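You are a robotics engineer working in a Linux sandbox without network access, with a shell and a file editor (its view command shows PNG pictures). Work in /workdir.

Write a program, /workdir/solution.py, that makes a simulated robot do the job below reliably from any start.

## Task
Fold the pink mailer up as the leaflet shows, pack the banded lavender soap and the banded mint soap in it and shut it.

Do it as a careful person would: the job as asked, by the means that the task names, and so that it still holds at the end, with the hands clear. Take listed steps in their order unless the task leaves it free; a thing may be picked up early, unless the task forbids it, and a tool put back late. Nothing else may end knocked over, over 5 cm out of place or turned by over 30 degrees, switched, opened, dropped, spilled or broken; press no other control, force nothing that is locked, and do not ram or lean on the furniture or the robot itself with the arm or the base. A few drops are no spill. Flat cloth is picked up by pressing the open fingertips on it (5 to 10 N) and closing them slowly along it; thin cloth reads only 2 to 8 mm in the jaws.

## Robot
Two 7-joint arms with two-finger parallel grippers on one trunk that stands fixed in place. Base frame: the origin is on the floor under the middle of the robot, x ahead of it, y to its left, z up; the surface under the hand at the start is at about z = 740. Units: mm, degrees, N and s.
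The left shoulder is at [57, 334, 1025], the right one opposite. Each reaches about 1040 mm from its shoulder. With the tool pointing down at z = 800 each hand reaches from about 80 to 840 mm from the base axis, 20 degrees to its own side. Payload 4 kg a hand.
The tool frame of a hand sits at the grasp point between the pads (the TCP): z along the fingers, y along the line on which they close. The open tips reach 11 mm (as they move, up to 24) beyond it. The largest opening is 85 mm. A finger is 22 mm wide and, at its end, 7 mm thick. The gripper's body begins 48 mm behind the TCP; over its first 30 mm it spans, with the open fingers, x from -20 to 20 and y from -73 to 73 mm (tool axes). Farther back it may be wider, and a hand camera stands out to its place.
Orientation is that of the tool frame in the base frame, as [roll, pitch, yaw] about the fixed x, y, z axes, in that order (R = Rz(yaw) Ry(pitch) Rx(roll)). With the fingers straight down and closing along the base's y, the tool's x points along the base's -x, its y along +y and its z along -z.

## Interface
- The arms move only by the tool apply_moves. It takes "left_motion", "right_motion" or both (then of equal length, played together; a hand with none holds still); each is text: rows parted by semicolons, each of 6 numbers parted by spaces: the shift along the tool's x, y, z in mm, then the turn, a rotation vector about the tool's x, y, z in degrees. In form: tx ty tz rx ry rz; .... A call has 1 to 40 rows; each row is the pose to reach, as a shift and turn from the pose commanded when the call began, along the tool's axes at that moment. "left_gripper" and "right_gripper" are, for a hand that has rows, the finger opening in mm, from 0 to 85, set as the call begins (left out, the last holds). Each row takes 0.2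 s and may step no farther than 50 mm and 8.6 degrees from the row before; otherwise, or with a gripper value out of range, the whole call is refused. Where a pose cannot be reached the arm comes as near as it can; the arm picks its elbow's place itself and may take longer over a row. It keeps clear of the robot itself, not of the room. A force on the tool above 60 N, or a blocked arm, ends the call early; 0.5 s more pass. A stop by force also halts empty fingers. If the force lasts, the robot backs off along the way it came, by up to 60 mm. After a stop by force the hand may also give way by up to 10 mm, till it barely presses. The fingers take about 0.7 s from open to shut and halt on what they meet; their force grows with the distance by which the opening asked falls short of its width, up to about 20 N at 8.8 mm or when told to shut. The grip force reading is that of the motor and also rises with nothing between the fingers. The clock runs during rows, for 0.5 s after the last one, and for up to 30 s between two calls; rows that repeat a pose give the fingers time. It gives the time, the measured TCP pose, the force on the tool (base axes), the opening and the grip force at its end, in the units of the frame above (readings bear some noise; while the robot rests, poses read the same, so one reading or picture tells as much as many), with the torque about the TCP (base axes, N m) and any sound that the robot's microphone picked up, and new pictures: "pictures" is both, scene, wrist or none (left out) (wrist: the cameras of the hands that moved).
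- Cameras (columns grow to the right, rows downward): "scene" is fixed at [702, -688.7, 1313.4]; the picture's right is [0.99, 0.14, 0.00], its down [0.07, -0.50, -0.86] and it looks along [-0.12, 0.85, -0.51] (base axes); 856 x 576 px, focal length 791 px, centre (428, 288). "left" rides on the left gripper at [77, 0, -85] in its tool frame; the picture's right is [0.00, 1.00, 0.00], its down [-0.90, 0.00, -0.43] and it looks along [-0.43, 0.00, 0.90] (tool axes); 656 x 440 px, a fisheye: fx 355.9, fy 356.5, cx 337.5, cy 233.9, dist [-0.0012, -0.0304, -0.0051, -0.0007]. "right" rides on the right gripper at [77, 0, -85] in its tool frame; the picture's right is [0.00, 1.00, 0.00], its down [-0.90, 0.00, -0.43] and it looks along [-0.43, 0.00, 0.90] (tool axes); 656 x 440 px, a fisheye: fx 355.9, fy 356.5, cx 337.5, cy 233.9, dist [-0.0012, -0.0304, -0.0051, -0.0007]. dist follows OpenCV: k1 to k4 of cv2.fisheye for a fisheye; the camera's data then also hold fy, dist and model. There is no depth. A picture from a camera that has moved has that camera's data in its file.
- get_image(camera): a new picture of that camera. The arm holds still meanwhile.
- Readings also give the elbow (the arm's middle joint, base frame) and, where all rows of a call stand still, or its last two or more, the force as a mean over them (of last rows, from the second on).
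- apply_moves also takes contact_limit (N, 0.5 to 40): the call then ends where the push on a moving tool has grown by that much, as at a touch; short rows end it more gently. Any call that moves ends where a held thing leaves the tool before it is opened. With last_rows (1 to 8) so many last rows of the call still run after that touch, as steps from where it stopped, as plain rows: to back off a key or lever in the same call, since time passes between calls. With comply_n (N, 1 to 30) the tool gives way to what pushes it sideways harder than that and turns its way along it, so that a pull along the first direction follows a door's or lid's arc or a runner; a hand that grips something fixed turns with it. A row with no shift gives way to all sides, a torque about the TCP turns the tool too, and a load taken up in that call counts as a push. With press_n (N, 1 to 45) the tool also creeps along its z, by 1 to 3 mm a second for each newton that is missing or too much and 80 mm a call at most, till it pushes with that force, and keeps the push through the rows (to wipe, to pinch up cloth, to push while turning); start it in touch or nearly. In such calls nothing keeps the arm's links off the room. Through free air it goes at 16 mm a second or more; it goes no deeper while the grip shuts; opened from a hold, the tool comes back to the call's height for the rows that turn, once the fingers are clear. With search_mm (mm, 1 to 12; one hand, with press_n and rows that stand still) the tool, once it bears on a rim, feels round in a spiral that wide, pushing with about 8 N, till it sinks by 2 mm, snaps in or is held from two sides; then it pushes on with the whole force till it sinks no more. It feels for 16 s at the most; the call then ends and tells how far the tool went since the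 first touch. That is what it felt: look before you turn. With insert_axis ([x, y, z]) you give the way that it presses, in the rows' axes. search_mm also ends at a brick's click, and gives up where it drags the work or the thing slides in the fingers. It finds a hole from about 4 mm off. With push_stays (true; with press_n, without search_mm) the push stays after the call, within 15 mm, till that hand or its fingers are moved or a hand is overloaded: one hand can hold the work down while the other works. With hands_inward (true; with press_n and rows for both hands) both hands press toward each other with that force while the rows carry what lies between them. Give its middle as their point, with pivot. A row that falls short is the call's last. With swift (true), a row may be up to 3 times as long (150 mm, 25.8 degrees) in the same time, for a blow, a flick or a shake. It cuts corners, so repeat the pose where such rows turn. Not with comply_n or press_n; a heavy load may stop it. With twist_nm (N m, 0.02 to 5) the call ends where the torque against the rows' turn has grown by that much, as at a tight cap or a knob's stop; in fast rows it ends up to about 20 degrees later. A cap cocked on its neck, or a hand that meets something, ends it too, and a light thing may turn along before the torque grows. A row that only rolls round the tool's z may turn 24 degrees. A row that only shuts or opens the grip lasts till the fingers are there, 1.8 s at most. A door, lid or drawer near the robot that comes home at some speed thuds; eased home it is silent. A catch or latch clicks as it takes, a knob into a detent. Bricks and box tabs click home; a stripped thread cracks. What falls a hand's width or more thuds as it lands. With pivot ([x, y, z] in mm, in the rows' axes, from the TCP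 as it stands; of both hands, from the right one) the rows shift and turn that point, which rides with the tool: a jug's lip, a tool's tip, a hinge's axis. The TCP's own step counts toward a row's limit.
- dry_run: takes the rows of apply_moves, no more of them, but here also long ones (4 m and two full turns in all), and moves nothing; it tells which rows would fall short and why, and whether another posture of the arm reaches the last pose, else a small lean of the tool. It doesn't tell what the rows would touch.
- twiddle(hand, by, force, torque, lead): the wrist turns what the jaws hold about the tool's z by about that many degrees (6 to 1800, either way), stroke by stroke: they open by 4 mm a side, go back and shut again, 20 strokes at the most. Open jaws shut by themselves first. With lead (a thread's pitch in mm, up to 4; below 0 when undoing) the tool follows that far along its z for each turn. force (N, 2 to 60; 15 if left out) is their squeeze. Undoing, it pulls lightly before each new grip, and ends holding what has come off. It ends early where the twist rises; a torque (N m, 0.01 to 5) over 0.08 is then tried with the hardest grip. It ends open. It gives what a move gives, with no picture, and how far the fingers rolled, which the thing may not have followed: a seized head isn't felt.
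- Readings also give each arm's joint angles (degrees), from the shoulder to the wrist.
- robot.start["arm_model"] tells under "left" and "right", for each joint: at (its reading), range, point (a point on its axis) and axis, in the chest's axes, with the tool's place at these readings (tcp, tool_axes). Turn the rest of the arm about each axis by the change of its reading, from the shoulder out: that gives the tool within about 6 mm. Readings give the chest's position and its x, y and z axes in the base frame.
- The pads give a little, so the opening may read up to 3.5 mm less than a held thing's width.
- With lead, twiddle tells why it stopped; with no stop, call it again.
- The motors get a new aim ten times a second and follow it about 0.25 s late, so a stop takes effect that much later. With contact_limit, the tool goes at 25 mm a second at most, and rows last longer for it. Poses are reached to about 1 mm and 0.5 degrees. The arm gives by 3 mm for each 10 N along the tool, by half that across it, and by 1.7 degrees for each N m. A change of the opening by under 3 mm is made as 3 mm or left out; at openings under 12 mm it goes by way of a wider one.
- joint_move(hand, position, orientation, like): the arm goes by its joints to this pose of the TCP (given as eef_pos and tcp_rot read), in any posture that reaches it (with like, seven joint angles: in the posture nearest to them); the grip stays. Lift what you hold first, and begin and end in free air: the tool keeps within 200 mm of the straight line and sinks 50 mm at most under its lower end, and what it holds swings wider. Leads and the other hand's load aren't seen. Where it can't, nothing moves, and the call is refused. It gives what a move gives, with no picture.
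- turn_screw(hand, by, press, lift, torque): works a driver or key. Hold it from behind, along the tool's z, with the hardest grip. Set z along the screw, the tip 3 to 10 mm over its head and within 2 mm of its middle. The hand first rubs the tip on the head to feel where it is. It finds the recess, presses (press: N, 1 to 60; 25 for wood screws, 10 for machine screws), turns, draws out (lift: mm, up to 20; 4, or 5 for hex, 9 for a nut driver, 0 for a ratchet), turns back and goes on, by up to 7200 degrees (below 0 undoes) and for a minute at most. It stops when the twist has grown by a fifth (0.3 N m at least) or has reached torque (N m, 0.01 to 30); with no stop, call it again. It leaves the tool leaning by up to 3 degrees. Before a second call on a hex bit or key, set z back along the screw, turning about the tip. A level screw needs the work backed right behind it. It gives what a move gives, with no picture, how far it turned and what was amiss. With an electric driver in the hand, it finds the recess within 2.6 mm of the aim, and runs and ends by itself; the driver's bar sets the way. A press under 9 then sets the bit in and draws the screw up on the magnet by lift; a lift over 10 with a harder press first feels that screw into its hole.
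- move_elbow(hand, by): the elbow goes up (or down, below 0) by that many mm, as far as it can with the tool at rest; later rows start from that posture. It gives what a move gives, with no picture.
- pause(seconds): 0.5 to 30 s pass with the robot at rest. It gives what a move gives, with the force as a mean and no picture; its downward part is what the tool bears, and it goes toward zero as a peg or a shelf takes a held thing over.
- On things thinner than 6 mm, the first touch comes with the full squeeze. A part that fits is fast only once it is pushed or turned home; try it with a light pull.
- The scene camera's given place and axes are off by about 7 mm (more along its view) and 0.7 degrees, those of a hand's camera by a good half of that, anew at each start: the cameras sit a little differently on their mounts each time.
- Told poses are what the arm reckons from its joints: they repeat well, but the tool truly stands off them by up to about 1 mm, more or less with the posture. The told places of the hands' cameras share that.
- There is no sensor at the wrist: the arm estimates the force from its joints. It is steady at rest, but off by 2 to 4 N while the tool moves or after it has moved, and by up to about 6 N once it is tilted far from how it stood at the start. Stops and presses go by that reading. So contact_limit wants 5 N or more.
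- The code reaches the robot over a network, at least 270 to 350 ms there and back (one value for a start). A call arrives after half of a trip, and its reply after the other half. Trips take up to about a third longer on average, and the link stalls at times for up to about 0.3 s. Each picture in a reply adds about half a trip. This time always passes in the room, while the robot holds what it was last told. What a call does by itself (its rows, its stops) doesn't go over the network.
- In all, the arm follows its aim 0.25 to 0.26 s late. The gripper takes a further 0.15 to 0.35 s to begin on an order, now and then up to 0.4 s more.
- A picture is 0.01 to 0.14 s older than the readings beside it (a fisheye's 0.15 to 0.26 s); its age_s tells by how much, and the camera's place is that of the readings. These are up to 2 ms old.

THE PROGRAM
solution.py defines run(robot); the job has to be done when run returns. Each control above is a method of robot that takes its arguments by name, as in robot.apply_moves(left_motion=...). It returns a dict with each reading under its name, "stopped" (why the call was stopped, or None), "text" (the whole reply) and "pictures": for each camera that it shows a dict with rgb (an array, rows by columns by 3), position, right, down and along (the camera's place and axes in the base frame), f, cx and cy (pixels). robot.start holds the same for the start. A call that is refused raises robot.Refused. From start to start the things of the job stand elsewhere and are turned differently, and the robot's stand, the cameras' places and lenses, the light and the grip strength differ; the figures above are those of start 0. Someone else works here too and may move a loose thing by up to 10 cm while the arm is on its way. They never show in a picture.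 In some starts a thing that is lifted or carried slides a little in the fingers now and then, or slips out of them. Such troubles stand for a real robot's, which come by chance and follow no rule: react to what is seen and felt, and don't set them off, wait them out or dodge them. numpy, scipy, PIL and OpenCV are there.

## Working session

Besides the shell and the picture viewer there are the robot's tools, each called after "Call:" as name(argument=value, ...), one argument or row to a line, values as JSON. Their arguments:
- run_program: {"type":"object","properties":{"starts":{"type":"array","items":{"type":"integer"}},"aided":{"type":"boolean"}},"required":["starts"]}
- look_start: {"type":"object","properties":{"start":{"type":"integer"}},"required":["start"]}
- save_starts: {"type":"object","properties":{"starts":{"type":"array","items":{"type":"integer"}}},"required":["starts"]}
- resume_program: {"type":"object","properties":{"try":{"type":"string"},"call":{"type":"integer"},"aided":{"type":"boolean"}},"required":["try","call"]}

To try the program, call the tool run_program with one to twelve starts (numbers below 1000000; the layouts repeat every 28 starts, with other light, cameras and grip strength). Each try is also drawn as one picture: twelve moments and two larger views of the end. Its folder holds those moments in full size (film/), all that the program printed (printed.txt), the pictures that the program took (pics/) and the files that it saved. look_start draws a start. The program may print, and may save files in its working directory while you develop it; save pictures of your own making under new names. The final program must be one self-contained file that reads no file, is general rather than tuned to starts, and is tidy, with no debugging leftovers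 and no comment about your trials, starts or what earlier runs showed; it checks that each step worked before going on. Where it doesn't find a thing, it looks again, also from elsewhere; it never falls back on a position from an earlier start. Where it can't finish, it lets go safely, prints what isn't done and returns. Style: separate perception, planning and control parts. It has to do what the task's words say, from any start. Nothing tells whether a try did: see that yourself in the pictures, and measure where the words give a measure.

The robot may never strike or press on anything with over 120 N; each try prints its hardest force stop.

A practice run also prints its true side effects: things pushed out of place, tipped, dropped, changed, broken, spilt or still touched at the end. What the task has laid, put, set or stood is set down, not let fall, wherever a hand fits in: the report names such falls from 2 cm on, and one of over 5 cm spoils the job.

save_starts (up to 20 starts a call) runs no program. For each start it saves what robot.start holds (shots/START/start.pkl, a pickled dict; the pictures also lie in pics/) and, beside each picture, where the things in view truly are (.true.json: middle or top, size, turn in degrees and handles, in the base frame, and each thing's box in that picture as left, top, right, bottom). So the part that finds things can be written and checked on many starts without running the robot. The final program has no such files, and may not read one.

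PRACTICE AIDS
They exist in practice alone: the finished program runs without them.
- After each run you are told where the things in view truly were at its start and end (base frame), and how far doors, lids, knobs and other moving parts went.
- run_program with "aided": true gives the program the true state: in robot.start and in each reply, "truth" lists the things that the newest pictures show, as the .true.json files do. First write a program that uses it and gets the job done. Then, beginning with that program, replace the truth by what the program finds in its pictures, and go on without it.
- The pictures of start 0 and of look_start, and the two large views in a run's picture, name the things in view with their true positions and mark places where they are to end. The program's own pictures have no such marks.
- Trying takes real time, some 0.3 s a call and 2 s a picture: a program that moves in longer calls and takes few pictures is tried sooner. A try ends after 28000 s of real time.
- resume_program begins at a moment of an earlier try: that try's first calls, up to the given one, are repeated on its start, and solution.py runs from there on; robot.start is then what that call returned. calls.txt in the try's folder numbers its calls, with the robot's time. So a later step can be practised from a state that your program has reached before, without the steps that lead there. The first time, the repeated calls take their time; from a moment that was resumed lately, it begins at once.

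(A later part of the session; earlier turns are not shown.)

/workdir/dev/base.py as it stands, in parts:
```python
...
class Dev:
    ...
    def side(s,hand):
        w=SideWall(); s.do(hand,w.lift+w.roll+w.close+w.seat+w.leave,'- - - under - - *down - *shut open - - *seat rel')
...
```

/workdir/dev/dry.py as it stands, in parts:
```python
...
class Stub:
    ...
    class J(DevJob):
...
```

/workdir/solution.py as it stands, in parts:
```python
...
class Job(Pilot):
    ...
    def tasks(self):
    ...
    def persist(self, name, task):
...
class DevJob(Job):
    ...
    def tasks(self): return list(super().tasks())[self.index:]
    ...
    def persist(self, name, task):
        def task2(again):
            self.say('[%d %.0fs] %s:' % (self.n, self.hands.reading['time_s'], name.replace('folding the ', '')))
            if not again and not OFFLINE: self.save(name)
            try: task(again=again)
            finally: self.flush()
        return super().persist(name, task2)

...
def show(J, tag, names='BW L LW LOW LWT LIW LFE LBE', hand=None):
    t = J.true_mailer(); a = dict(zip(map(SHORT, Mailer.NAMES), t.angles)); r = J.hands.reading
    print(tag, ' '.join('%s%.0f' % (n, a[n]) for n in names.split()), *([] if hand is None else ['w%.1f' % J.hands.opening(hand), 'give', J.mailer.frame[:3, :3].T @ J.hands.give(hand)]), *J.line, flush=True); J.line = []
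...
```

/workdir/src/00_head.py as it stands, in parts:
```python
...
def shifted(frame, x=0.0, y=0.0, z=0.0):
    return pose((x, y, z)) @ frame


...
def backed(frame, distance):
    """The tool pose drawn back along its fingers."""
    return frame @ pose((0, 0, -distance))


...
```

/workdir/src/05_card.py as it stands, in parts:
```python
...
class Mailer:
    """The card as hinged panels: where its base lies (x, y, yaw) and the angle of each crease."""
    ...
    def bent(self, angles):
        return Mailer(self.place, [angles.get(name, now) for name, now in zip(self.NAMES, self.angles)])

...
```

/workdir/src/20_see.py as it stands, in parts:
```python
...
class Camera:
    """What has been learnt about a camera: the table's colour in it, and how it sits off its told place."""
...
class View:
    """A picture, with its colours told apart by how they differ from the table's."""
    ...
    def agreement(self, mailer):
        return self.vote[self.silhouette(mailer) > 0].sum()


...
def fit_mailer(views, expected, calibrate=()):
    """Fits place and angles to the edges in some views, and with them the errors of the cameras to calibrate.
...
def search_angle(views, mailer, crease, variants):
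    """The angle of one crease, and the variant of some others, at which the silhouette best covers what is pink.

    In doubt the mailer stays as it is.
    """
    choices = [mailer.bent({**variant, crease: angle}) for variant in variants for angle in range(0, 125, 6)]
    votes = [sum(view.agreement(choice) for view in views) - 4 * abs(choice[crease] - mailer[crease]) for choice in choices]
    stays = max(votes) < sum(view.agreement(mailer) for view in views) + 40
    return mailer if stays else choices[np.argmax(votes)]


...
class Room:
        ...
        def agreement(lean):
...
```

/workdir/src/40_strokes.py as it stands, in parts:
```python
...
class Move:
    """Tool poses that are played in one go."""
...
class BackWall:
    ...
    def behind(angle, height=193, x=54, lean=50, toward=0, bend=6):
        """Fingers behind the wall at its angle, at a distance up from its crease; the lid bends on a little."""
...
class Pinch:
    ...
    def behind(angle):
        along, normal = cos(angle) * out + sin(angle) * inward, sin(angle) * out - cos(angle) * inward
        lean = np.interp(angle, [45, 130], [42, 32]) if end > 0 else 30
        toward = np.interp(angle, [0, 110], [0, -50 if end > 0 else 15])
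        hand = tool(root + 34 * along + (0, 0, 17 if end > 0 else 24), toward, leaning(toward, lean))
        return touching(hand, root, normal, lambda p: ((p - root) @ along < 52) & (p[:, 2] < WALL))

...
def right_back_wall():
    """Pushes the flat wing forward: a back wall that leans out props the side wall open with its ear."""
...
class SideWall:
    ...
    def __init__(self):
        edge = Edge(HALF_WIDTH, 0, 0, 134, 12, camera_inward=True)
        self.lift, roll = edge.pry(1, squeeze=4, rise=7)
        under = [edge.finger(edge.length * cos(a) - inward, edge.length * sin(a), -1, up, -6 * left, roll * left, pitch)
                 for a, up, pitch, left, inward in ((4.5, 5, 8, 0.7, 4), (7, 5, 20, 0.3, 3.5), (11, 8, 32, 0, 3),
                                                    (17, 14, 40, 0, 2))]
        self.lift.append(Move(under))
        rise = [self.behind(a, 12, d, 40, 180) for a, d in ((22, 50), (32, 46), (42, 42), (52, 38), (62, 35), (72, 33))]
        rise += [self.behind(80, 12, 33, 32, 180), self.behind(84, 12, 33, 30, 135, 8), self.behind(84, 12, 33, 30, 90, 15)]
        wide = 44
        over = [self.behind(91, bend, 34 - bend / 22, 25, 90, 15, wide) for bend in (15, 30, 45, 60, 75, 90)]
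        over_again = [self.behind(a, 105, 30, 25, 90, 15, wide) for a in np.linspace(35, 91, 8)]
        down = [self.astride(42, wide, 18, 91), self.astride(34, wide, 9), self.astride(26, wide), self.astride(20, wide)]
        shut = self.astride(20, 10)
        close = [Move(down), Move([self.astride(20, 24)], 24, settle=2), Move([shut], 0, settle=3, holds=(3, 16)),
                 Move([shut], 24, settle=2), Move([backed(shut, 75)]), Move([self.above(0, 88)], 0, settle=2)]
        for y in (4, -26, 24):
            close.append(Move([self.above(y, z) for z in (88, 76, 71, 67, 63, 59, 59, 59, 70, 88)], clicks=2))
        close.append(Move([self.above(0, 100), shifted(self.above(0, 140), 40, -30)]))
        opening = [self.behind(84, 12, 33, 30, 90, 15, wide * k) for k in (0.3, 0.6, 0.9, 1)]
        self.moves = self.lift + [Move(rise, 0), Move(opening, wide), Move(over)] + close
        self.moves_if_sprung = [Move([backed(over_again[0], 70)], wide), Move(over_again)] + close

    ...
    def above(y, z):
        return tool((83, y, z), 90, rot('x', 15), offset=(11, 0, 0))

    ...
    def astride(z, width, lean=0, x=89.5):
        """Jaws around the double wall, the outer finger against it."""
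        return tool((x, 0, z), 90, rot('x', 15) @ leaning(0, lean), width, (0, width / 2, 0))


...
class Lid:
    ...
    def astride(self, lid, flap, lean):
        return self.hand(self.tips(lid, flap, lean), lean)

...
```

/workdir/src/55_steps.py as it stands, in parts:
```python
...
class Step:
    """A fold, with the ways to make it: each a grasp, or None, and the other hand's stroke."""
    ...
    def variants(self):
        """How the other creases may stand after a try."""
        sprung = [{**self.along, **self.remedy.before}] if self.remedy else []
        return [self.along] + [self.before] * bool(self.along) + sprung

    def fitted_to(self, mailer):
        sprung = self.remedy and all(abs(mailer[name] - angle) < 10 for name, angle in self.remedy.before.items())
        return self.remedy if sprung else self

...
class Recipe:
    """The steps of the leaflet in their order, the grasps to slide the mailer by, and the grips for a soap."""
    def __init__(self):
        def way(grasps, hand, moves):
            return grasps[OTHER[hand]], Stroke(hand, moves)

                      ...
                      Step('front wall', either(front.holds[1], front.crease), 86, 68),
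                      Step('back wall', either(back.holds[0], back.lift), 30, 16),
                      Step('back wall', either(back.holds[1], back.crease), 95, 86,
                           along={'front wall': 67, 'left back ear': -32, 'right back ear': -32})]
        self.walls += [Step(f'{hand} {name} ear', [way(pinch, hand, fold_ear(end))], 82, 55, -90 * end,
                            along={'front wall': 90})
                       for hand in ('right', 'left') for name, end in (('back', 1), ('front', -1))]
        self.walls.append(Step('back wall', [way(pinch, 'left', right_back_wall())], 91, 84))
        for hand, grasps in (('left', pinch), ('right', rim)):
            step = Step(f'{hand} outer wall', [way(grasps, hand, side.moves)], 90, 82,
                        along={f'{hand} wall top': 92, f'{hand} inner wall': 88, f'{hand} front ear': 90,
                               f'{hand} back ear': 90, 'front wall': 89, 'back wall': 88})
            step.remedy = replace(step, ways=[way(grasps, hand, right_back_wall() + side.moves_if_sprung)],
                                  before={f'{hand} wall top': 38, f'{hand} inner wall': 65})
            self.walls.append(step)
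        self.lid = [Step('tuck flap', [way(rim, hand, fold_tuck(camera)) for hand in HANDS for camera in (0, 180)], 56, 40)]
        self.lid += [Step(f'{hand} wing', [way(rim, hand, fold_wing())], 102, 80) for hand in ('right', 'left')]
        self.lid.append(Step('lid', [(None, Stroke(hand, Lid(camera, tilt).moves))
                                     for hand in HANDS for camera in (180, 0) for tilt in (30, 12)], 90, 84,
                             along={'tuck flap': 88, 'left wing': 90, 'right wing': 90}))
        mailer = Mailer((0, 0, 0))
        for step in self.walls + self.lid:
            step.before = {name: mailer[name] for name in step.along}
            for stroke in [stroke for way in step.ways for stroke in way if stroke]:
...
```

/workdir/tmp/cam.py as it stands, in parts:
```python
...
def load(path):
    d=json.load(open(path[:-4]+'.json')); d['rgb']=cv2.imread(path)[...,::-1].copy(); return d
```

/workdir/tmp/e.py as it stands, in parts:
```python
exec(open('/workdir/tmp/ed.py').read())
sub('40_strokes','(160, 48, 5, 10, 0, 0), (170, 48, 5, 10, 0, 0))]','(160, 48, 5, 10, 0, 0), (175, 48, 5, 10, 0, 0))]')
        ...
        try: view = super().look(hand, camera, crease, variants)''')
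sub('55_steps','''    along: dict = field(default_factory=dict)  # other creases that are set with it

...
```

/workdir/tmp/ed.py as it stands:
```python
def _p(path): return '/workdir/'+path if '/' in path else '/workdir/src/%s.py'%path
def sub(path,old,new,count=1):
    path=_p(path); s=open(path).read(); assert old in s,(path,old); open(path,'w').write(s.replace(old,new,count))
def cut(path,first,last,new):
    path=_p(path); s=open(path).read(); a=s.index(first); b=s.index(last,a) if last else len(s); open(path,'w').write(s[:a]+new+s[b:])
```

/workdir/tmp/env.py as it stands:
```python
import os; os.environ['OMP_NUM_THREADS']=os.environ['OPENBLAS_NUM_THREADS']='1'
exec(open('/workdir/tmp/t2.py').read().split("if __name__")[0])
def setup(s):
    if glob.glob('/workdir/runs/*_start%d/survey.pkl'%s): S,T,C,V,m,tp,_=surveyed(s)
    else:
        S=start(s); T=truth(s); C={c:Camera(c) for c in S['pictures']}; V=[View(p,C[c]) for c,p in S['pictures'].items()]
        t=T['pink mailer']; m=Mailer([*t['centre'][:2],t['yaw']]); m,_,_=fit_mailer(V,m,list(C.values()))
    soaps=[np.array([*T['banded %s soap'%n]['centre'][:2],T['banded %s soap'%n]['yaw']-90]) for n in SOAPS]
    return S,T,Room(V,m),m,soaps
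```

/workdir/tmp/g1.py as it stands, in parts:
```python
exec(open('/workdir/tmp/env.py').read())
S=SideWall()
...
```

Call:
resume_program(
  try="045_start245",
  call=215,
  aided=true,
)

```text
start 245: the program ran to its end; ended at 818 s after 59 calls; force stops 1, the hardest at 60 N; side effects: none; picture: runs/053_start245/film.png
truly, at the start (base frame, mm): pink mailer middle [558.0, 363.0, 741.0], turned 9.0 degrees; banded lavender soap middle [343.0, 551.0, 749.0], turned 10.0 degrees; pink mailer inside top [558.0, 367.0, 743.0], turned 9.0 degrees; banded mint soap middle [870.0, 585.0, 749.0], turned -133.0 degrees; pink mailer left back ear middle [438.0, 430.0, 741.0], turned to 0.0 degrees (shut 90.0, open 0.0); pink mailer left lid wing middle [432.0, 517.0, 741.0], turned to 0.0 degrees (shut 90.0, open 0.0); pink mailer left outer wall middle [439.0, 344.0, 741.0], turned to -0.0 degrees (shut 90.0, open 0.0); pink mailer left wall top middle [403.0, 339.0, 741.0], turned to 0.0 degrees (shut 90.0, open 0.0); pink mailer left inner wall middle [369.0, 333.0, 741.0], turned to 0.0 degrees (shut 90.0, open 0.0); pink mailer back wall middle [545.0, 448.0, 741.0], turned to -0.0 degrees (shut 90.0, open 0.0); pink mailer left front ear middle [464.0, 262.0, 741.0], turned to -0.0 degrees (shut 90.0, open 0.0); pink mailer lid middle [532.0, 532.0, 741.0], turned to -0.0 degrees (shut 90.0, open 0.0); pink mailer tuck flap middle [520.0, 612.0, 741.0], turned to -0.0 degrees (shut 90.0, open 0.0); pink mailer front wall middle [572.0, 277.0, 741.0], turned to 0.0 degrees (shut 90.0, open 0.0); pink mailer right back ear middle [653.0, 463.0, 741.0], turned to 0.0 degrees (shut 90.0, open 0.0); pink mailer right lid wing middle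 [632.0, 548.0, 741.0], turned to 0.0 degrees (shut 90.0, open 0.0)
truly, at the end (base frame, mm): pink mailer middle [502.0, 329.0, 741.0], turned -80.0 degrees; banded lavender soap middle [320.0, 679.0, 749.0], turned -127.0 degrees; pink mailer inside top [506.0, 330.0, 743.0], turned -80.0 degrees; banded mint soap middle [870.0, 585.0, 749.0], turned -133.0 degrees; pink mailer right lid wing middle [596.0, 244.0, 857.0], turned to 0.0 degrees (shut 90.0, open 0.0); pink mailer right front ear middle [482.0, 236.0, 776.0], turned to 82.0 degrees (shut 90.0, open 0.0); pink mailer tuck flap middle [594.0, 346.0, 936.0], turned to 0.8 degrees (shut 90.0, open 0.0); pink mailer lid middle [578.0, 343.0, 857.0], turned to -0.4 degrees (shut 90.0, open 0.0); pink mailer right back ear middle [553.0, 252.0, 777.0], turned to 87.9 degrees (shut 90.0, open 0.0); pink mailer front wall middle [443.0, 319.0, 773.0], turned to 80.4 degrees (shut 90.0, open 0.0); pink mailer right outer wall middle [523.0, 210.0, 742.0], turned to 0.0 degrees (shut 90.0, open 0.0); pink mailer right wall top middle [529.0, 175.0, 741.0], turned to -0.1 degrees (shut 90.0, open 0.0); pink mailer back wall middle [561.0, 340.0, 774.0], turned to 78.5 degrees (shut 90.0, open 0.0); pink mailer right inner wall middle [536.0, 140.0, 741.0], turned to -0.1 degrees (shut 90.0, open 0.0); pink mailer left front ear middle [451.0, 410.0, 776.0], turned to 82.1 degrees (shut 90.0, open 0.0); pink mailer left lid wing middle [560.0, 443.0, 857.0], turned to 0.1 degrees (shut 90.0, open 0.0)
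truly, parts that move: pink mailer left back ear turns from 90 (shut) to 0 (open) degrees: 0 at the start, 0 to 94.3 on the way, 76.9 at the end; pink mailer left lid wing turns from 90 (shut) to 0 (open) degrees: 0 at the start, 0 to 0.1 on the way, 0.1 at the end; pink mailer left outer wall turns from 90 (shut) to 0 (open) degrees: -0 at the start, -0 to 90.4 on the way, 22.6 at the end; pink mailer left wall top turns from 90 (shut) to 0 (open) degrees: 0 at the start, -0.7 to 67 on the way, 33.2 at the end; pink mailer left inner wall turns from 90 (shut) to 0 (open) degrees: 0 at the start, 0 to 122.7 on the way, 66.4 at the end; pink mailer back wall turns from 90 (shut) to 0 (open) degrees: -0 at the start, -0 to 78.7 on the way, 78.5 at the end; pink mailer left front ear turns from 90 (shut) to 0 (open) degrees: -0 at the start, -0 to 89.9 on the way, 82.1 at the end; pink mailer lid turns from 90 (shut) to 0 (open) degrees: -0 at the start, -0.4 to 0.5 on the way, -0.4 at the end
[215 672s] left outer wall: G217r L225l e(0.7 -0.3 0.1) BW85/76 slider [406. 329. -94.]>[500. 330. -80.] L230l e(0.2 -0.3 -0.3) BW85/76 S230l STOP[246] stopped in row 4 (left hand): the held thing left the tool; the comman STOP[248] stopped in row 9 (left hand): the force on the tool passed its limit a
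Trouble in folding the left outer wall: stopped in row 9 (left hand): the force on the tool passed its limit at 60 N (the readings are from after the stop); the commanded pose is now the measured one
[252 764s] left outer wall: L262l LOW=1 e(0.2 -0.3 -0.3) FW90/80 LOW1/23 LWT0/33 LIW0/66 LBE85/77
Trouble in folding the left outer wall: the mailer doesn't look as it should
[264 793s] left outer wall: L274l LOW=1 e(0.2 -0.3 -0.3) FW90/80 LOW1/23 LWT0/33 LIW0/66 LBE85/77
Trouble in folding the left outer wall: the mailer doesn't look as it should
   =False BW78 L-0 FW80 LOW23 LWT33 LIW66 LBE77 LFE82
FW80 BW78 L-0 TF1 LOW23 LWT33 LIW66 LFE82 LBE77 LW0 ROW0 RWT-0 RIW-0 RFE82 RBE88 RW0
calls 274 sim 816 real 306 {'apply_moves': [41, 135], 'joint_move': [2, 10]}
```

View /workdir/runs/053_start245/film.png

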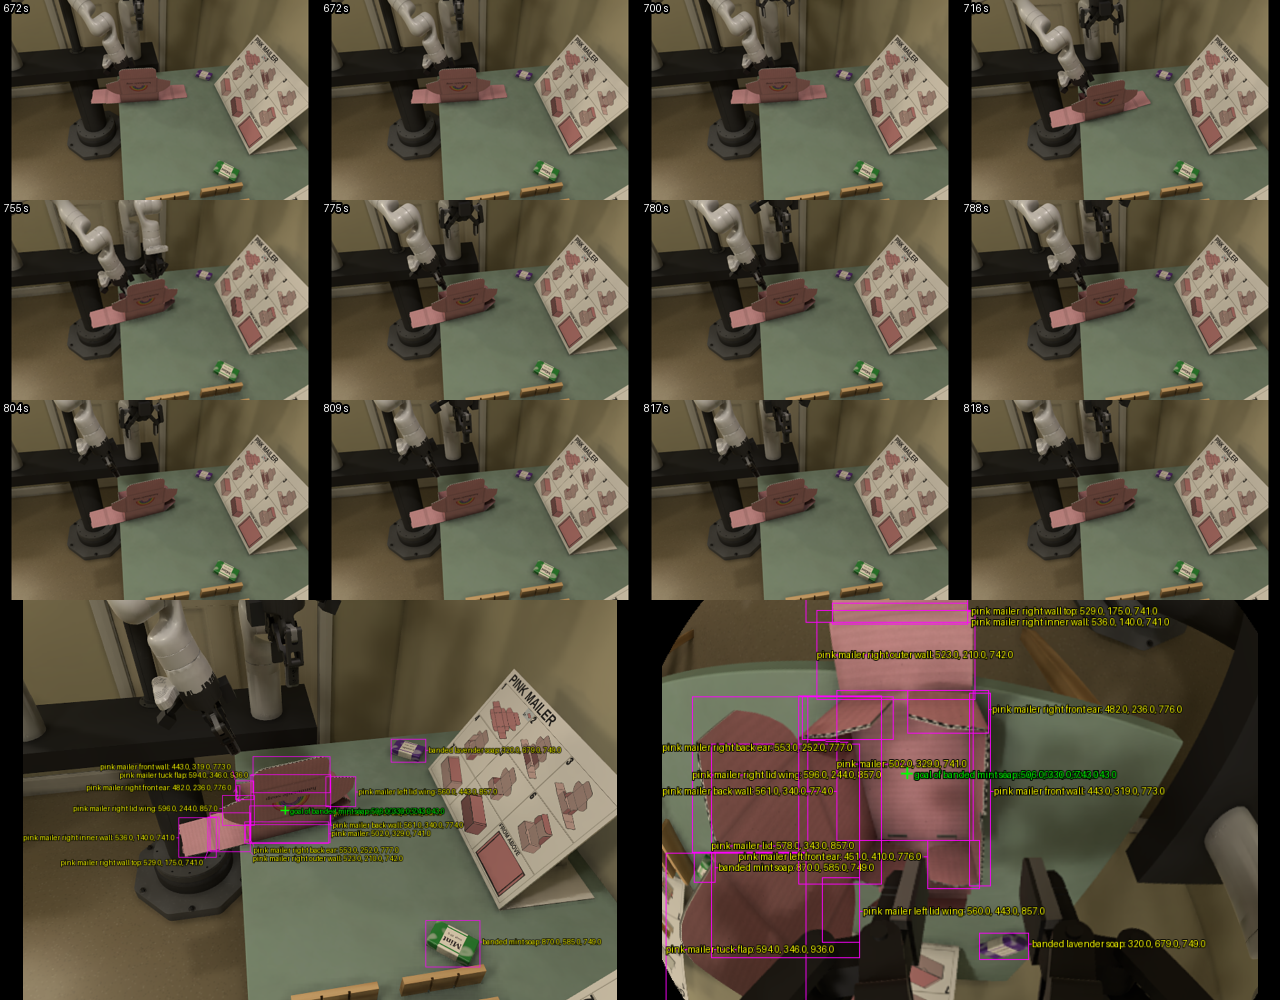

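```bash
cd /workdir && cat runs/053_start245/calls.txt | tail -48 | cut -c1-200; cat dev/tr.py
```

```text
227 707.3 s apply_moves
228 714.8 s apply_moves
229 715.1 s get_image
230 715.7 s get_image
231 720.9 s joint_move
232 723.2 s apply_moves
233 725.5 s apply_moves
234 727.1 s apply_moves
235 729.4 s apply_moves
236 734.1 s apply_moves
237 735.8 s apply_moves
238 737.8 s apply_moves
239 739.9 s apply_moves
240 742.0 s apply_moves
241 743.7 s apply_moves
242 745.6 s apply_moves
243 747.0 s apply_moves
244 748.5 s apply_moves
245 751.4 s apply_moves
246 753.2 s apply_moves
247 755.4 s apply_moves
248 758.0 s apply_moves
249 759.9 s apply_moves
250 761.6 s apply_moves
251 763.0 s apply_moves
252 764.5 s apply_moves
253 771.5 s apply_moves
254 773.6 s apply_moves
255 774.1 s get_image
256 774.7 s get_image
257 778.9 s apply_moves
258 779.3 s get_image
259 779.8 s get_image
260 787.3 s apply_moves
261 787.7 s get_image
262 788.3 s get_image
263 790.9 s apply_moves
264 792.6 s apply_moves
265 801.5 s apply_moves
266 802.6 s apply_moves
267 803.0 s get_image
268 803.6 s get_image
269 807.8 s apply_moves
270 808.2 s get_image
271 808.8 s get_image
272 816.3 s apply_moves
273 816.7 s get_image
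274 817.2 s get_image
"""true place and angles at each hand picture of a run: tr.py RUN [from]"""
import sys,pickle,glob,numpy as np
pics,_=pickle.load(open(glob.glob('/workdir/runs/%s*/log.pkl'%sys.argv[1])[0],'rb')); T={}; last=None
files=sorted(f.split('/')[-1] for f in glob.glob('/workdir/runs/%s*/pics/*.png'%sys.argv[1]))[3:]
for (c,p,t),f in zip(pics,files):
    for x in t or []: T[x['name']]=x
    if c=='scene' and 'pink mailer' in T:
        m=T['pink mailer']; s='%4.0f %4.0f %4.0f %5.1f '%(*m['centre'],m['yaw'])+' '.join('%s%.0f'%(''.join(w[0] for w in n.split()[2:]).upper(),x['now']) for n,x in sorted(T.items()) if abs(x.get('now',0))>3)
        if s!=last and int(f[:3])>=int((sys.argv+[0])[2]): print(f[:3],s)
        last=s
```

```bash
cd /workdir && sed -n '/^class SideWall/,/def behind/p' keep/src_046/40_strokes.py; cat tmp/t2.py | head -40; ls runs/053_start245/pics runs/053_start245/film; cat dev/mont.py
```

```text
class SideWall:
    """Raises the side flap, rolls its inner wall over between the jaws and presses its tabs home."""

    def __init__(self):
        edge = Edge(HALF_WIDTH, 0, 0, 134, 12, camera_inward=True)
        self.lift, roll = edge.pry(1, squeeze=4, rise=7)
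        under = [edge.finger(edge.length * cos(a) - inward, edge.length * sin(a), -1, up, -6 * left, roll * left, pitch)
                 for a, up, pitch, left, inward in ((4.5, 5, 8, 0.7, 4), (7, 5, 20, 0.3, 3.5), (11, 8, 32, 0, 3),
                                                    (17, 14, 40, 0, 2))]
        self.lift.append(Move(under))
        rise = [self.behind(a, 12, d, 40, 180) for a, d in ((22, 50), (32, 46), (42, 42), (52, 38), (62, 35), (72, 33))]
        rise += [self.behind(80, 12, 33, 32, 180), self.behind(84, 12, 33, 30, 135, 8), self.behind(84, 12, 33, 30, 90, 15)]
        wide = 44
        over = [self.behind(91, bend, 34 - bend / 22, 25, 90, 15, wide) for bend in (15, 30, 45, 60, 75, 90)]
        over += [self.astride(42, wide, 18, 91), self.astride(34, wide, 9), self.astride(26, wide), self.astride(20, wide)]
        self.roll = [Move(rise, 0),
                     Move([self.behind(84, 12, 33, 30, 90, 15, wide * k) for k in (0.3, 0.6, 0.9, 1)], wide), Move(over)]
        shut = self.astride(20, 10)
        self.close = [Move([self.astride(20, 24)], 24, settle=2), Move([shut], 0, settle=3, holds=(3, 16)),
                      Move([shut], 24, settle=2), Move([backed(shut, 75)])]

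        def above(z):
            return tool((83, 4, z), 90, rot('x', 15), offset=(11, 0, 0))

        self.seat = [Move([above(88)], 0, settle=2), Move([above(z) for z in (76, 71, 67, 63, 59)], settle=2),
                     Move([above(70), above(100)])]
        self.moves = self.lift + self.roll + self.close + self.seat + [Move([shifted(above(140), 40, -30)])]

    @staticmethod
    def behind(angle, bend, distance, lean, camera, tilt=0, width=0):
exec(open('/workdir/tmp/lib.py').read())
def surveyed(s):
    f=sorted(glob.glob('/workdir/runs/*_start%d/survey.pkl'%s))[-1]; pics,truths,S=pickle.load(open(f,'rb'))
    T={t['name']:t for L in truths for t in L}; C={c:Camera(c) for c in('scene','left','right')}; V=[View(p,C[c]) for c,p in pics]
    t=T['pink mailer']; tp=np.array([*t['centre'][:2],t['yaw']])
    m,h,mi=fit_mailer(V,Mailer(tp+(4,-3,1)),list(C.values()))
    return S,T,C,V,m,tp,pics
def room_picture(R,m,T,k=3):
    h=R.heights; im=cv2.applyColorMap(np.clip(h/300*255,0,255).astype(np.uint8),cv2.COLORMAP_JET); im[h==0]=(60,60,60); im[(h==0)&(R.table>0)]=(150,190,150); im[h>900]=0
    im=cv2.resize(im[::-1,::-1][:, 30:-30],None,fx=k,fy=k,interpolation=cv2.INTER_NEAREST)
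    px=lambda P:np.round(np.c_[(995-np.asarray(P)[:,1])/10*k,(1295-np.asarray(P)[:,0])/10*k]).astype(np.int32)
    def outline(m,col):
        P=apply(m.frame,m.locate(EDGE_PANELS,EDGE_POINTS))
        for i in range(17): cv2.polylines(im,[px(P[EDGE_PANELS==i])],True,col,1)
    outline(m,(200,100,255))
    for n,t in T.items():
        if not n.startswith('pink'): cv2.polylines(im,[px(apply(on_table(*t['centre'][:2],t['yaw']),np.array([(1,1,0),(1,-1,0),(-1,-1,0),(-1,1,0)])*t['size']/2))],True,(255,255,255),1)
    return im,px,outline
if __name__=='__main__':
    out=[]
    for s in map(int,sys.argv[1:]):
        S,T,C,V,m,tp,pics=surveyed(s); t=time.time(); R=Room(V,m); print(s,m.place-tp,'room %.1f s'%(time.time()-t),[np.round(c.error,1) for c in C.values()],[tuple(np.round(View(p,Camera(c)).camera.cast*100)) for c,p in pics][:0])
        print('  casts',' '.join('%d,%d'%tuple(View(p,Camera(c)).camera.cast*100) for c,p in pics))
        im=room_picture(R,m,T)[0]; tiles=[cv2.resize(p['rgb'][...,::-1],(290,195)) for c,p in pics[:6]]
        out.append(np.hstack([np.vstack([np.hstack(tiles[:3]),np.hstack(tiles[3:])]),im]))
    cv2.imwrite('/workdir/tmp/a.png',np.vstack(out))
runs/053_start245/film:
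00_672s.png
01_672s.png
02_700s.png
03_716s.png
04_755s.png
05_775s.png
06_780s.png
07_788s.png
08_804s.png
09_809s.png
10_817s.png
11_818s.png

runs/053_start245/pics:
258_scene.json
258_scene.png
267_left.json
267_left.png
268_scene.json
268_scene.png
272_left.json
272_left.png
273_scene.json
273_scene.png
299_left.json
299_left.png
300_scene.json
300_scene.png
302_left.json
302_left.png
303_scene.json
303_scene.png
305_left.json
305_left.png
306_scene.json
306_scene.png
311_left.json
311_left.png
312_scene.json
312_scene.png
314_left.json
314_left.png
315_scene.json
315_scene.png
317_left.json
317_left.png
318_scene.json
318_scene.png
#!/usr/bin/env python3
"""mont.py run cols scale glob...  -> tmp/a.png"""
import sys,glob,cv2,numpy as np,os
run=sys.argv[1]; cols=int(sys.argv[2]); W=int(sys.argv[3])
d=sorted(glob.glob('/workdir/runs/%s*'%run))[-1] if run!='last' else max(glob.glob('/workdir/runs/*'),key=os.path.getmtime)
fs=[]
for g in sys.argv[4:]:
    if ':' in g:
        g,a,b=g.split(':'); fs+=sorted(glob.glob(d+'/'+g))[int(a) if a else None:int(b) if b else None]
    else: fs+=sorted(glob.glob(d+'/'+g))
H=int(W*0.672); ims=[]
for f in fs:
    im=cv2.imread(f); h,w=im.shape[:2]; k=min(W/w,H/h); im=cv2.resize(im,(int(w*k),int(h*k)),interpolation=cv2.INTER_AREA if k<1 else cv2.INTER_CUBIC)
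    im=cv2.copyMakeBorder(im,0,H-im.shape[0],0,W-im.shape[1],0)
    ims.append(cv2.putText(im,os.path.basename(f)[:-4],(4,16),0,0.55,(0,255,255),1))
ims+=[0*ims[0]]*(-len(ims)%cols)
cv2.imwrite('/workdir/tmp/a.png',np.vstack([np.hstack(ims[i:i+cols]) for i in range(0,len(ims),cols)]))
print(d,len(fs))
```

```bash
cd /workdir && python dev/mont.py 053 3 500 'pics/299*.png' 'pics/300*.png' 'pics/302*.png' 'pics/305*.png' 'film/04*' 'film/05*' && cat tmp/lib.py | head -30
```

```text
/workdir/runs/053_start245 6
import sys,glob,time,pickle,json,os
sys.path.insert(0,'/workdir/tmp'); from cam import truth,start,load
for f in sorted(glob.glob('/workdir/src/*.py')): exec(compile(open(f).read(),f,'exec'))
np.set_printoptions(precision=1,suppress=True,linewidth=200)
```

View /workdir/tmp/a.png

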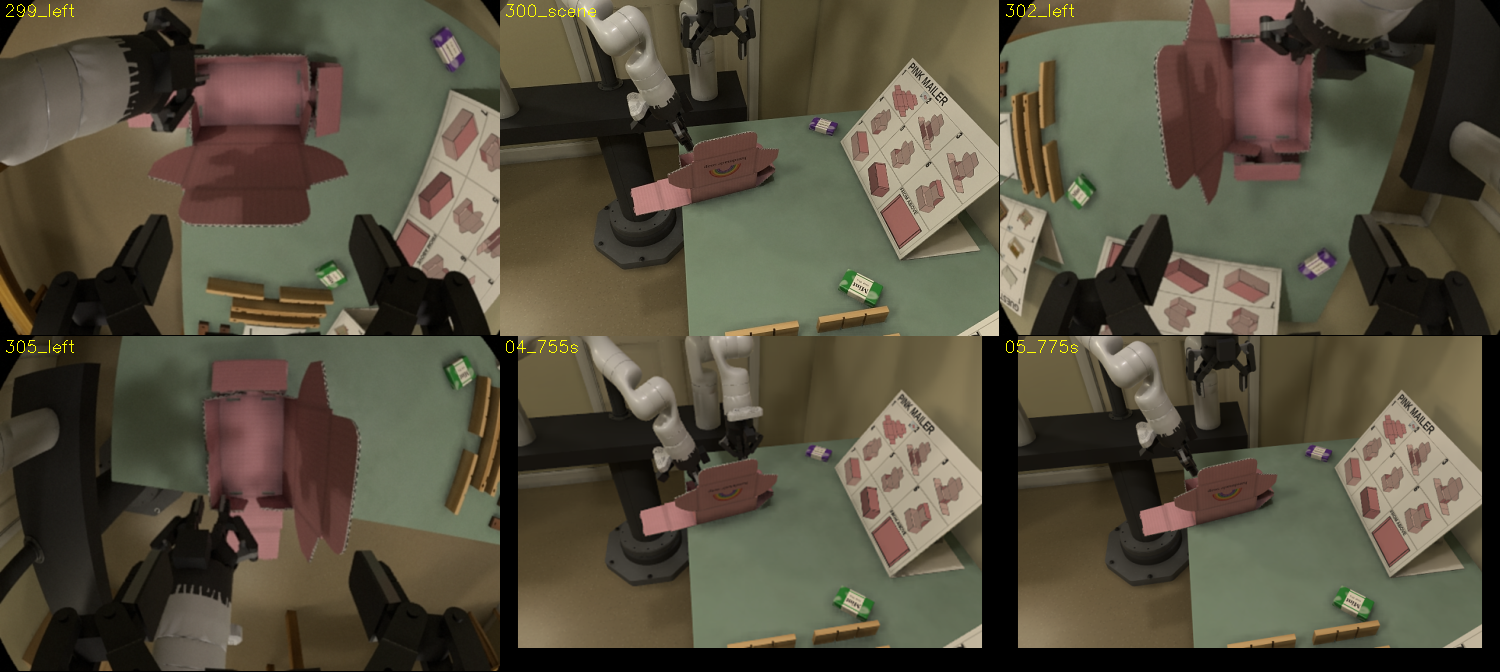

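```bash
cd /workdir && cat tmp/cam.py | head -30; cat > dev/replay.py <<'E'
"""helpers to replay perception on a run's pictures"""
exec(open('/workdir/tmp/env.py').read())
SHORT = lambda n: ''.join(w[0] for w in n.split()).upper()
def run_views(run):
    d=glob.glob('/workdir/runs/%s*'%run)[0]
    pics,cams=pickle.load(open(d+'/log.pkl','rb')); files=sorted(glob.glob(d+'/pics/*.png')); files=files[len(files)-len(pics):]
    C={k:Camera(k) for k in cams}
    for k in C: C[k].__dict__.update(cams[k])
    out={}; T={}
    for (c,p,t),f in zip(pics,files):
        for x in t or []: T[x['name']]=x
        m=T.get('pink mailer'); tm=m and Mailer((*m['centre'][:2],m['yaw']),[T.get('pink mailer '+n.replace('wing','lid wing'),{}).get('now',0) for n in Mailer.NAMES])
        out[int(os.path.basename(f)[:3])]=(lambda c=c,p=p,f=f: View({**p,'rgb':cv2.imread(f)[...,::-1]},C[c])),tm
    return out
def angles(m): return ' '.join('%s%.0f'%(SHORT(n),a) for n,a in zip(Mailer.NAMES,m.angles) if abs(a)>3)
E
cat > tmp/r1.py <<'E'
exec(open('/workdir/dev/replay.py').read())
V=run_views('053'); K=Recipe(); step=K.walls[-2]
s=pickle.load(open('/workdir/runs/045_start245/state_215.pkl','rb'))
for a in (299,302,305):
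    views=[V[a][0](),V[a+1][0]()]; tm=V[a+1][1]; exp=Mailer(tm.place,s['angles']).bent({'front wall':90}); print(angles(tm)); print(angles(exp))
    m,h,mi=fit_mailer(views,exp); print('fit',angles(m),h,mi)
    o=search_angle(views,m,step.crease,step.variants); print('search',angles(o))
    print([ (max((sum(v.agreement(m.bent({**var,step.crease:x})) for v in views),x) for x in range(0,125,6))) for var in step.variants],sum(v.agreement(m) for v in views),sum(v.agreement(tm) for v in views))
    m,h,mi=fit_mailer(views,exp.bent({n:o[n] for n in (step.crease,*step.variants[0])})); print('fit',angles(m),h,mi)
    m,h,mi=fit_mailer(views,tm); print('true fit',angles(m),h,mi)
E
python tmp/r1.py
```

```text
import numpy as np, cv2, json, pickle
def project(cam,P):
    P=np.asarray(P,float)
    Rm=np.array([cam['right'],cam['down'],cam['along']])
    q=(P-np.array(cam['position']))@Rm.T
    if cam.get('model')=='fisheye':
        r=np.hypot(q[...,0],q[...,1]); th=np.arctan2(r,q[...,2]); k=cam['dist']
        td=th*(1+k[0]*th**2+k[1]*th**4+k[2]*th**6+k[3]*th**8); s=td/np.maximum(r,1e-9)
        uv=np.stack([cam['f']*q[...,0]*s+cam['cx'],cam['fy']*q[...,1]*s+cam['cy']],-1)
        uv[th>1.25]=-1000
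        return uv
    uv=np.stack([cam['f']*q[...,0]/q[...,2]+cam['cx'],cam['f']*q[...,1]/q[...,2]+cam['cy']],-1)
    uv[q[...,2]<=0]=-1000
    return uv
def ortho(cam,P):
    uv=project(cam,P).astype(np.float32)
    return cv2.remap(np.ascontiguousarray(cam['rgb']),uv[...,0],uv[...,1],cv2.INTER_LINEAR)
def truth(s):
    T={}
    for c in ['scene','left','right']:
        for t in json.load(open(f'/workdir/shots/{s}/pics/000_{c}.true.json'))['things']: T[t['name']]=t
    return T
def start(s): return pickle.load(open(f'/workdir/shots/{s}/start.pkl','rb'))
def load(path):
    d=json.load(open(path[:-4]+'.json')); d['rgb']=cv2.imread(path)[...,::-1].copy(); return d
FW80 BW78 LIW66 LFE82 LBE86 RFE82 RBE88
FW90 BW85 LFE80 LBE85 RFE81 RBE83
fit FW81 BW78 LFE80 LBE82 RFE82 RBE85 182 87
search FW81 BW78 LFE80 LBE82 RFE82 RBE85
[(np.float32(47425.0), 30), (np.float32(43305.0), 78), (np.float32(47716.0), 36)] 54575.0 55725.0
fit FW81 BW78 LFE80 LBE79 RFE82 RBE85 182 89
true fit FW81 BW77 LIW74 LFE82 LBE85 RFE83 RBE88 184 87
FW80 BW78 LIW66 LFE82 LBE86 RFE82 RBE88
FW90 BW85 LFE80 LBE85 RFE81 RBE83
fit FW81 BW77 LFE79 LBE84 RFE82 RBE84 170 80
search FW81 BW77 LFE79 LBE84 RFE82 RBE84
[(np.float32(40100.0), 30), (np.float32(35730.0), 84), (np.float32(40334.0), 36)] 52171.0 52651.0
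fit FW81 BW77 LFE78 LBE84 RFE82 RBE84 172 80
true fit FW81 BW77 LIW73 LFE81 LBE86 RFE83 RBE88 171 81
FW80 BW78 LIW66 LFE82 LBE86 RFE82 RBE88
FW90 BW85 LFE80 LBE85 RFE81 RBE83
fit FW80 BW78 LFE81 LBE83 RFE84 RBE83 216 62
search FW80 BW78 LFE81 LBE83 RFE84 RBE83
[(np.float32(42699.0), 30), (np.float32(37897.0), 72), (np.float32(42881.0), 36)] 53251.0 53234.0
fit FW79 BW78 LFE81 LBE81 RFE84 RBE83 213 62
true fit FW80 BW78 LIW74 LFE82 LBE87 RFE84 RBE88 206 67
```

```bash
cd /workdir && grep -h "outer wall" runs/042_start22/printed.txt runs/045_start237/printed.txt | cut -c1-420; cat runs/052_start245/printed.txt | tail -18 | cut -c1-200; cat runs/045_start237/printed.txt | tail -12 | cut -c1-400
```

```text
[192 581s] left outer wall: S192l heard:click, click L214l LOW=88 e(-1.5 0.4 -0.3)
[214 638s] right outer wall: G216l L226r e(-0.1 -0.8 -0.1) S226r STOP[233] stopped in row 10 (right hand): the held thing left the tool; the comm heard:click, click L249r ROW=86 e(-2.7 -0.6 0.3)
[222 620s] left outer wall: S222l STOP[229] stopped in row 10 (left hand): the held thing left the tool; the comma heard:click, click L244l LOW=88 e(-1.0 -2.5 0.0)
[244 674s] right outer wall: G247l L256r e(0.5 -1.4 0.0) S256r STOP[262] stopped in row 10 (right hand): the held thing left the tool; the comm heard:click, click L277r ROW=87 e(-1.3 -1.5 0.3)
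s2 BW85 L1 LW1 FW90 LOW2 LWT1 LIW1 LFE82 LBE85 w11.5 give [-3.1  0.5  0.9] F[-3.  1.  0.]
s3 BW85 L1 LW1 FW90 LOW10 LWT7 LIW7 LFE82 LBE85 w11.5 give [-0.1  0.2  0.3] F[-2. -0. -1.]
s4 BW84 L1 LW1 FW90 LOW86 LWT4 LIW3 LFE89 LBE89 w0.0 give [-0.1 -0.2 -0.5] STOP[266] stopped in row 10 (left hand): the held thing left the tool; the comma F[ 0. -0. -0.]
s5 BW84 L1 LW1 FW90 LOW86 LWT4 LIW3 LFE89 LBE89 w44.4 give [-0.5 -0.5 -0.6] F[ 4. -0.  2.]
s6 BW84 L1 LW1 FW90 LOW90 LWT28 LIW13 LFE90 LBE90 w44.9 give [-0.7 -0.3  0.3] F[-2.  1.  3.]
s7 BW84 L1 LW1 FW90 LOW90 LWT76 LIW12 LFE90 LBE90 w44.9 give [-0.1 -0.3  0.5] F[0. 0. 4.]
s8 BW84 L1 LW1 FW90 LOW90 LWT93 LIW35 LFE90 LBE90 w44.9 give [-0.2 -0.3  0.4] F[ 1. -0.  3.]
s9 BW85 L1 LW1 FW90 LOW90 LWT94 LIW50 LFE90 LBE90 w43.9 give [-0.8 -0.3  0.6] F[ 1. -1.  4.]
s10 BW85 L1 LW1 FW90 LOW90 LWT95 LIW67 LFE90 LBE90 w25.5 give [-0.4 -0.1 -0.7] F[ 2. -0. -0.]
s11 BW85 L1 LW1 FW90 LOW90 LWT70 LIW110 LFE90 LBE90 w9.7 give [-1.6  0.2  1.5] F[-0. -2.  5.]
s12 BW85 L1 LW1 FW90 LOW90 LWT78 LIW102 LFE90 LBE90 w24.4 give [-1.3  0.1  1.5] F[ 2.  1. -0.]
s13 BW85 L1 LW1 FW90 LOW90 LWT78 LIW101 LFE90 LBE90 w24.4 give [ 0.1 -0.4  0.1] F[ 2.  1. -1.]
s14 BW85 L1 LW1 FW90 LOW90 LWT78 LIW101 LFE90 LBE90 w0.0 give [-0.3 -0.1 -0.5] F[ 2. -0.  1.]
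s15 BW88 L1 LW1 FW90 LOW90 LWT95 LIW85 LFE90 LBE90 w0.0 give [ 0.1 -0.6 13.2] heard:click, click F[ 5. -6. 34.]
s16 BW88 L1 LW1 FW90 LOW90 LWT95 LIW85 LFE90 LBE90 w0.0 give [-0.5 -0.8 -0.8] F[1. 0. 0.]
[442. 328. -90.] [441.1 327.1 -90.2]
FW90 BW88 L1 TF1 LOW90 LWT95 LIW85 LFE90 LBE90 LW1 ROW0 RWT-0 RIW-0 RFE81 RBE84 RW0
calls 279 sim 855 real 948 {'apply_moves': [99, 281], 'joint_move': [20, 164], 'pause': [5, 29]}
[222 620s] left outer wall: S222l STOP[229] stopped in row 10 (left hand): the held thing left the tool; the comma heard:click, click L244l LOW=88 e(-1.0 -2.5 0.0)
[244 674s] right outer wall: G247l L256r e(0.5 -1.4 0.0) S256r STOP[262] stopped in row 10 (right hand): the held thing left the tool; the comm heard:click, click L277r ROW=87 e(-1.3 -1.5 0.3)
[277 756s] packing the lavender soap: STOP[278] stopped in row 2 (left hand): the held thing left the tool; the comman pick l l t8 s50 sc14 w50 L297l e(-0.8 -1.8 -0.3)
[297 805s] packing the mint soap: pick m r t50 s50 sc10 w50 STOP[307] stopped in row 18 (right hand): the force on the tool changed by as mu pick m r t8 s50 sc14 w50 STOP[322] stopped in row 18 (right hand): the force on the tool changed by as mu L328r e(0.4 -1.6 -0.4)
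[328 892s] tuck flap: G328r L336l e(-1.4 -1.6 -0.2) S336l STOP[344] stopped in row 4 (left hand): the held thing left the tool; the comman L351l TF=57 e(-1.1 -1.8 0.1)
[351 963s] right wing: STOP[352] stopped in row 2 (right hand): the held thing left the tool; the comma G355l L364r e(-0.4 -1.3 0.2) S364r L375r RW=102 e(-0.5 -1.6 0.1)
[375 1038s] left wing: STOP[376] stopped in row 2 (left hand): the held thing left the tool; the comman G379r L388l e(-0.9 -1.5 0.1) S388l L399l LW=102 e(-0.4 -1.4 -0.1)
[399 1114s] lid: STOP[400] stopped in row 2 (right hand): the held thing left the tool; the comma L405l e(-0.4 -1.5 -0.2) S405l STOP[411] stopped in row 4 (left hand): the held thing left the tool; the comman L419l L=88 e(-1.1 -2.3 -0.3) LW90/101 RW90/101
[419 1159s] taking the hands away:
The mailer is folded, packed and shut.
FW89 BW91 L91 TF89 LOW90 LWT92 LIW87 LFE90 LBE90 LW101 ROW90 RWT93 RIW86 RFE90 RBE90 RW101
calls 421 sim 1170 real 2333 {'apply_moves': [305, 899], 'joint_move': [26, 200], 'pause': [10, 68]}
```

```bash
cd /workdir && python - <<'E'
exec(open('tmp/ed.py').read())
cut('40_strokes',"        close = [Move(down),","    @staticmethod\n    def above(y, z)","""        away = shifted(self.above(0, 140), 40, -30)
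        close = [Move(down), Move([self.astride(20, 24)], 24, settle=2), Move([shut], 0, settle=3, holds=(3, 16)),
                 Move([shut], 24, settle=2), Move([backed(shut, 85), away])]
        opening = [self.behind(84, 12, 33, 30, 90, 15, wide * k) for k in (0.3, 0.6, 0.9, 1)]
        self.roll = self.lift + [Move(rise, 0), Move(opening, wide), Move(over)] + close
        self.roll_again = [Move([backed(over_again[0], 70)], wide), Move(over_again)] + close
        presses = [Move([self.above(y, z) for z in (88, 76, 71, 67, 63, 59, 59, 59, 70, 88)], clicks=2) for y in (4, -26, 24)]
        self.seat = [Move([away], 0, settle=2), Move([self.above(4, 100)])] + presses + [Move([self.above(0, 100), away])]

""")
cut('55_steps',"        for hand, grasps in (('left', pinch)","        self.lid = [Step('tuck","""        for hand, grasps in (('left', pinch), ('right', rim)):
            roll = Step(f'{hand} outer wall', [way(grasps, hand, side.roll)], 90, 82,
                        along={f'{hand} wall top': 92, f'{hand} inner wall': 88, f'{hand} front ear': 90,
                               f'{hand} back ear': 90, 'front wall': 89, 'back wall': 88})
            roll.remedy = replace(roll, ways=[way(grasps, hand, right_back_wall() + side.roll_again)],
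                                  before={f'{hand} wall top': 36, f'{hand} inner wall': 66})
            self.walls += [roll, Step(roll.crease, [way(grasps, hand, side.seat)], 90, 82)]
""")
sub('55_steps',"""        sprung = [{**self.along, **self.remedy.before}] if self.remedy else []
        return [self.along] + [self.before] * bool(self.along) + sprung
""","""        return [self.along] + [self.before] * bool(self.along) + ([self.remedy.before] if self.remedy else [])
""")
sub('55_steps',"- angle) < 10 for","- angle) < 20 for")
sub('20_see',"""    choices = [mailer.bent({**variant, crease: angle}) for variant in variants for angle in range(0, 125, 6)]
""","""    changes = [{name: angle for name, angle in variant.items() if abs(angle - mailer[name]) > 15} for variant in variants]
    choices = [mailer.bent({**change, crease: angle}) for change in changes for angle in range(0, 125, 6)]
""")
E
sed -i 's/step=K.walls\[-2\]/step=K.walls[-4]/' tmp/r1.py && python tmp/r1.py; grep -n "side\.\|SideWall" dev/*.py | head
```

```text
FW80 BW78 LIW66 LFE82 LBE86 RFE82 RBE88
FW90 BW85 LFE80 LBE85 RFE81 RBE83
fit FW81 BW78 LFE80 LBE82 RFE82 RBE85 182 87
search FW81 BW78 LOW36 LWT36 LIW66 LFE80 LBE82 RFE82 RBE85
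[(np.float32(47425.0), 30), (np.float32(43305.0), 78), (np.float32(60148.0), 36)] 54575.0 55725.0
fit FW80 BW78 LOW38 LWT34 LIW66 LFE80 LBE79 RFE82 RBE85 244 7
true fit FW81 BW77 LIW74 LFE82 LBE85 RFE83 RBE88 184 87
FW80 BW78 LIW66 LFE82 LBE86 RFE82 RBE88
FW90 BW85 LFE80 LBE85 RFE81 RBE83
fit FW81 BW77 LFE79 LBE84 RFE82 RBE84 170 80
search FW81 BW77 LOW36 LWT36 LIW66 LFE79 LBE84 RFE82 RBE84
[(np.float32(40100.0), 30), (np.float32(35730.0), 84), (np.float32(56525.0), 36)] 52171.0 52651.0
fit FW80 BW78 LOW38 LWT33 LIW65 LFE78 LBE83 RFE82 RBE84 242 4
true fit FW81 BW77 LIW73 LFE81 LBE86 RFE83 RBE88 171 81
FW80 BW78 LIW66 LFE82 LBE86 RFE82 RBE88
FW90 BW85 LFE80 LBE85 RFE81 RBE83
fit FW80 BW78 LFE81 LBE83 RFE84 RBE83 216 62
search FW80 BW78 LOW36 LWT36 LIW66 LFE81 LBE83 RFE84 RBE83
[(np.float32(42699.0), 30), (np.float32(37897.0), 72), (np.float32(57802.0), 36)] 53251.0 53234.0
fit FW79 BW78 LOW38 LWT32 LIW63 LFE81 LBE81 RFE84 RBE83 291 4
true fit FW80 BW78 LIW74 LFE82 LBE87 RFE84 RBE88 206 67
dev/base.py:47:        w=SideWall(); s.do(hand,w.lift+w.roll+w.close+w.seat+w.leave,'- - - under - - *down - *shut open - - *seat rel')
```

```bash
cd /workdir && cat > tmp/x7.py <<'E'
def experiment(J):
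    T=J.tasks()
    J.TRIES=3
    J.mailer=J.mailer.bent({'front wall':90})
    play=J.hands.play
    def play2(hand,moves,F,carrying=False):
        if len(moves)>6 and J.mailer['left wall top']>20 and J.mailer['left outer wall']<60:
            for i,m in enumerate(moves):
                play(hand,[m],F); show(J,'  m%d'%i,'BW FW LOW LWT LIW LBE LFE',hand)
        else: play(hand,moves,F,carrying)
    J.hands.play=play2
    for name,task in T[1:3]:
        ok=J.persist(name,task); show(J,'   =%s'%ok,'BW L FW LOW LWT LIW LBE LFE')
        if not ok: break
E
./mk runs/045_start245/state_215.pkl tmp/x7.py && python -c "import ast;ast.parse(open('/workdir/solution.py').read())" && python dev/dry.py 25 | cut -c1-300
```

```text
== 25 [518. -47. -66.] sim 902 cpu 7 jm [20, 168]: l [522 -47 -59]>[560  0 -80] pickm r t29 ok
```

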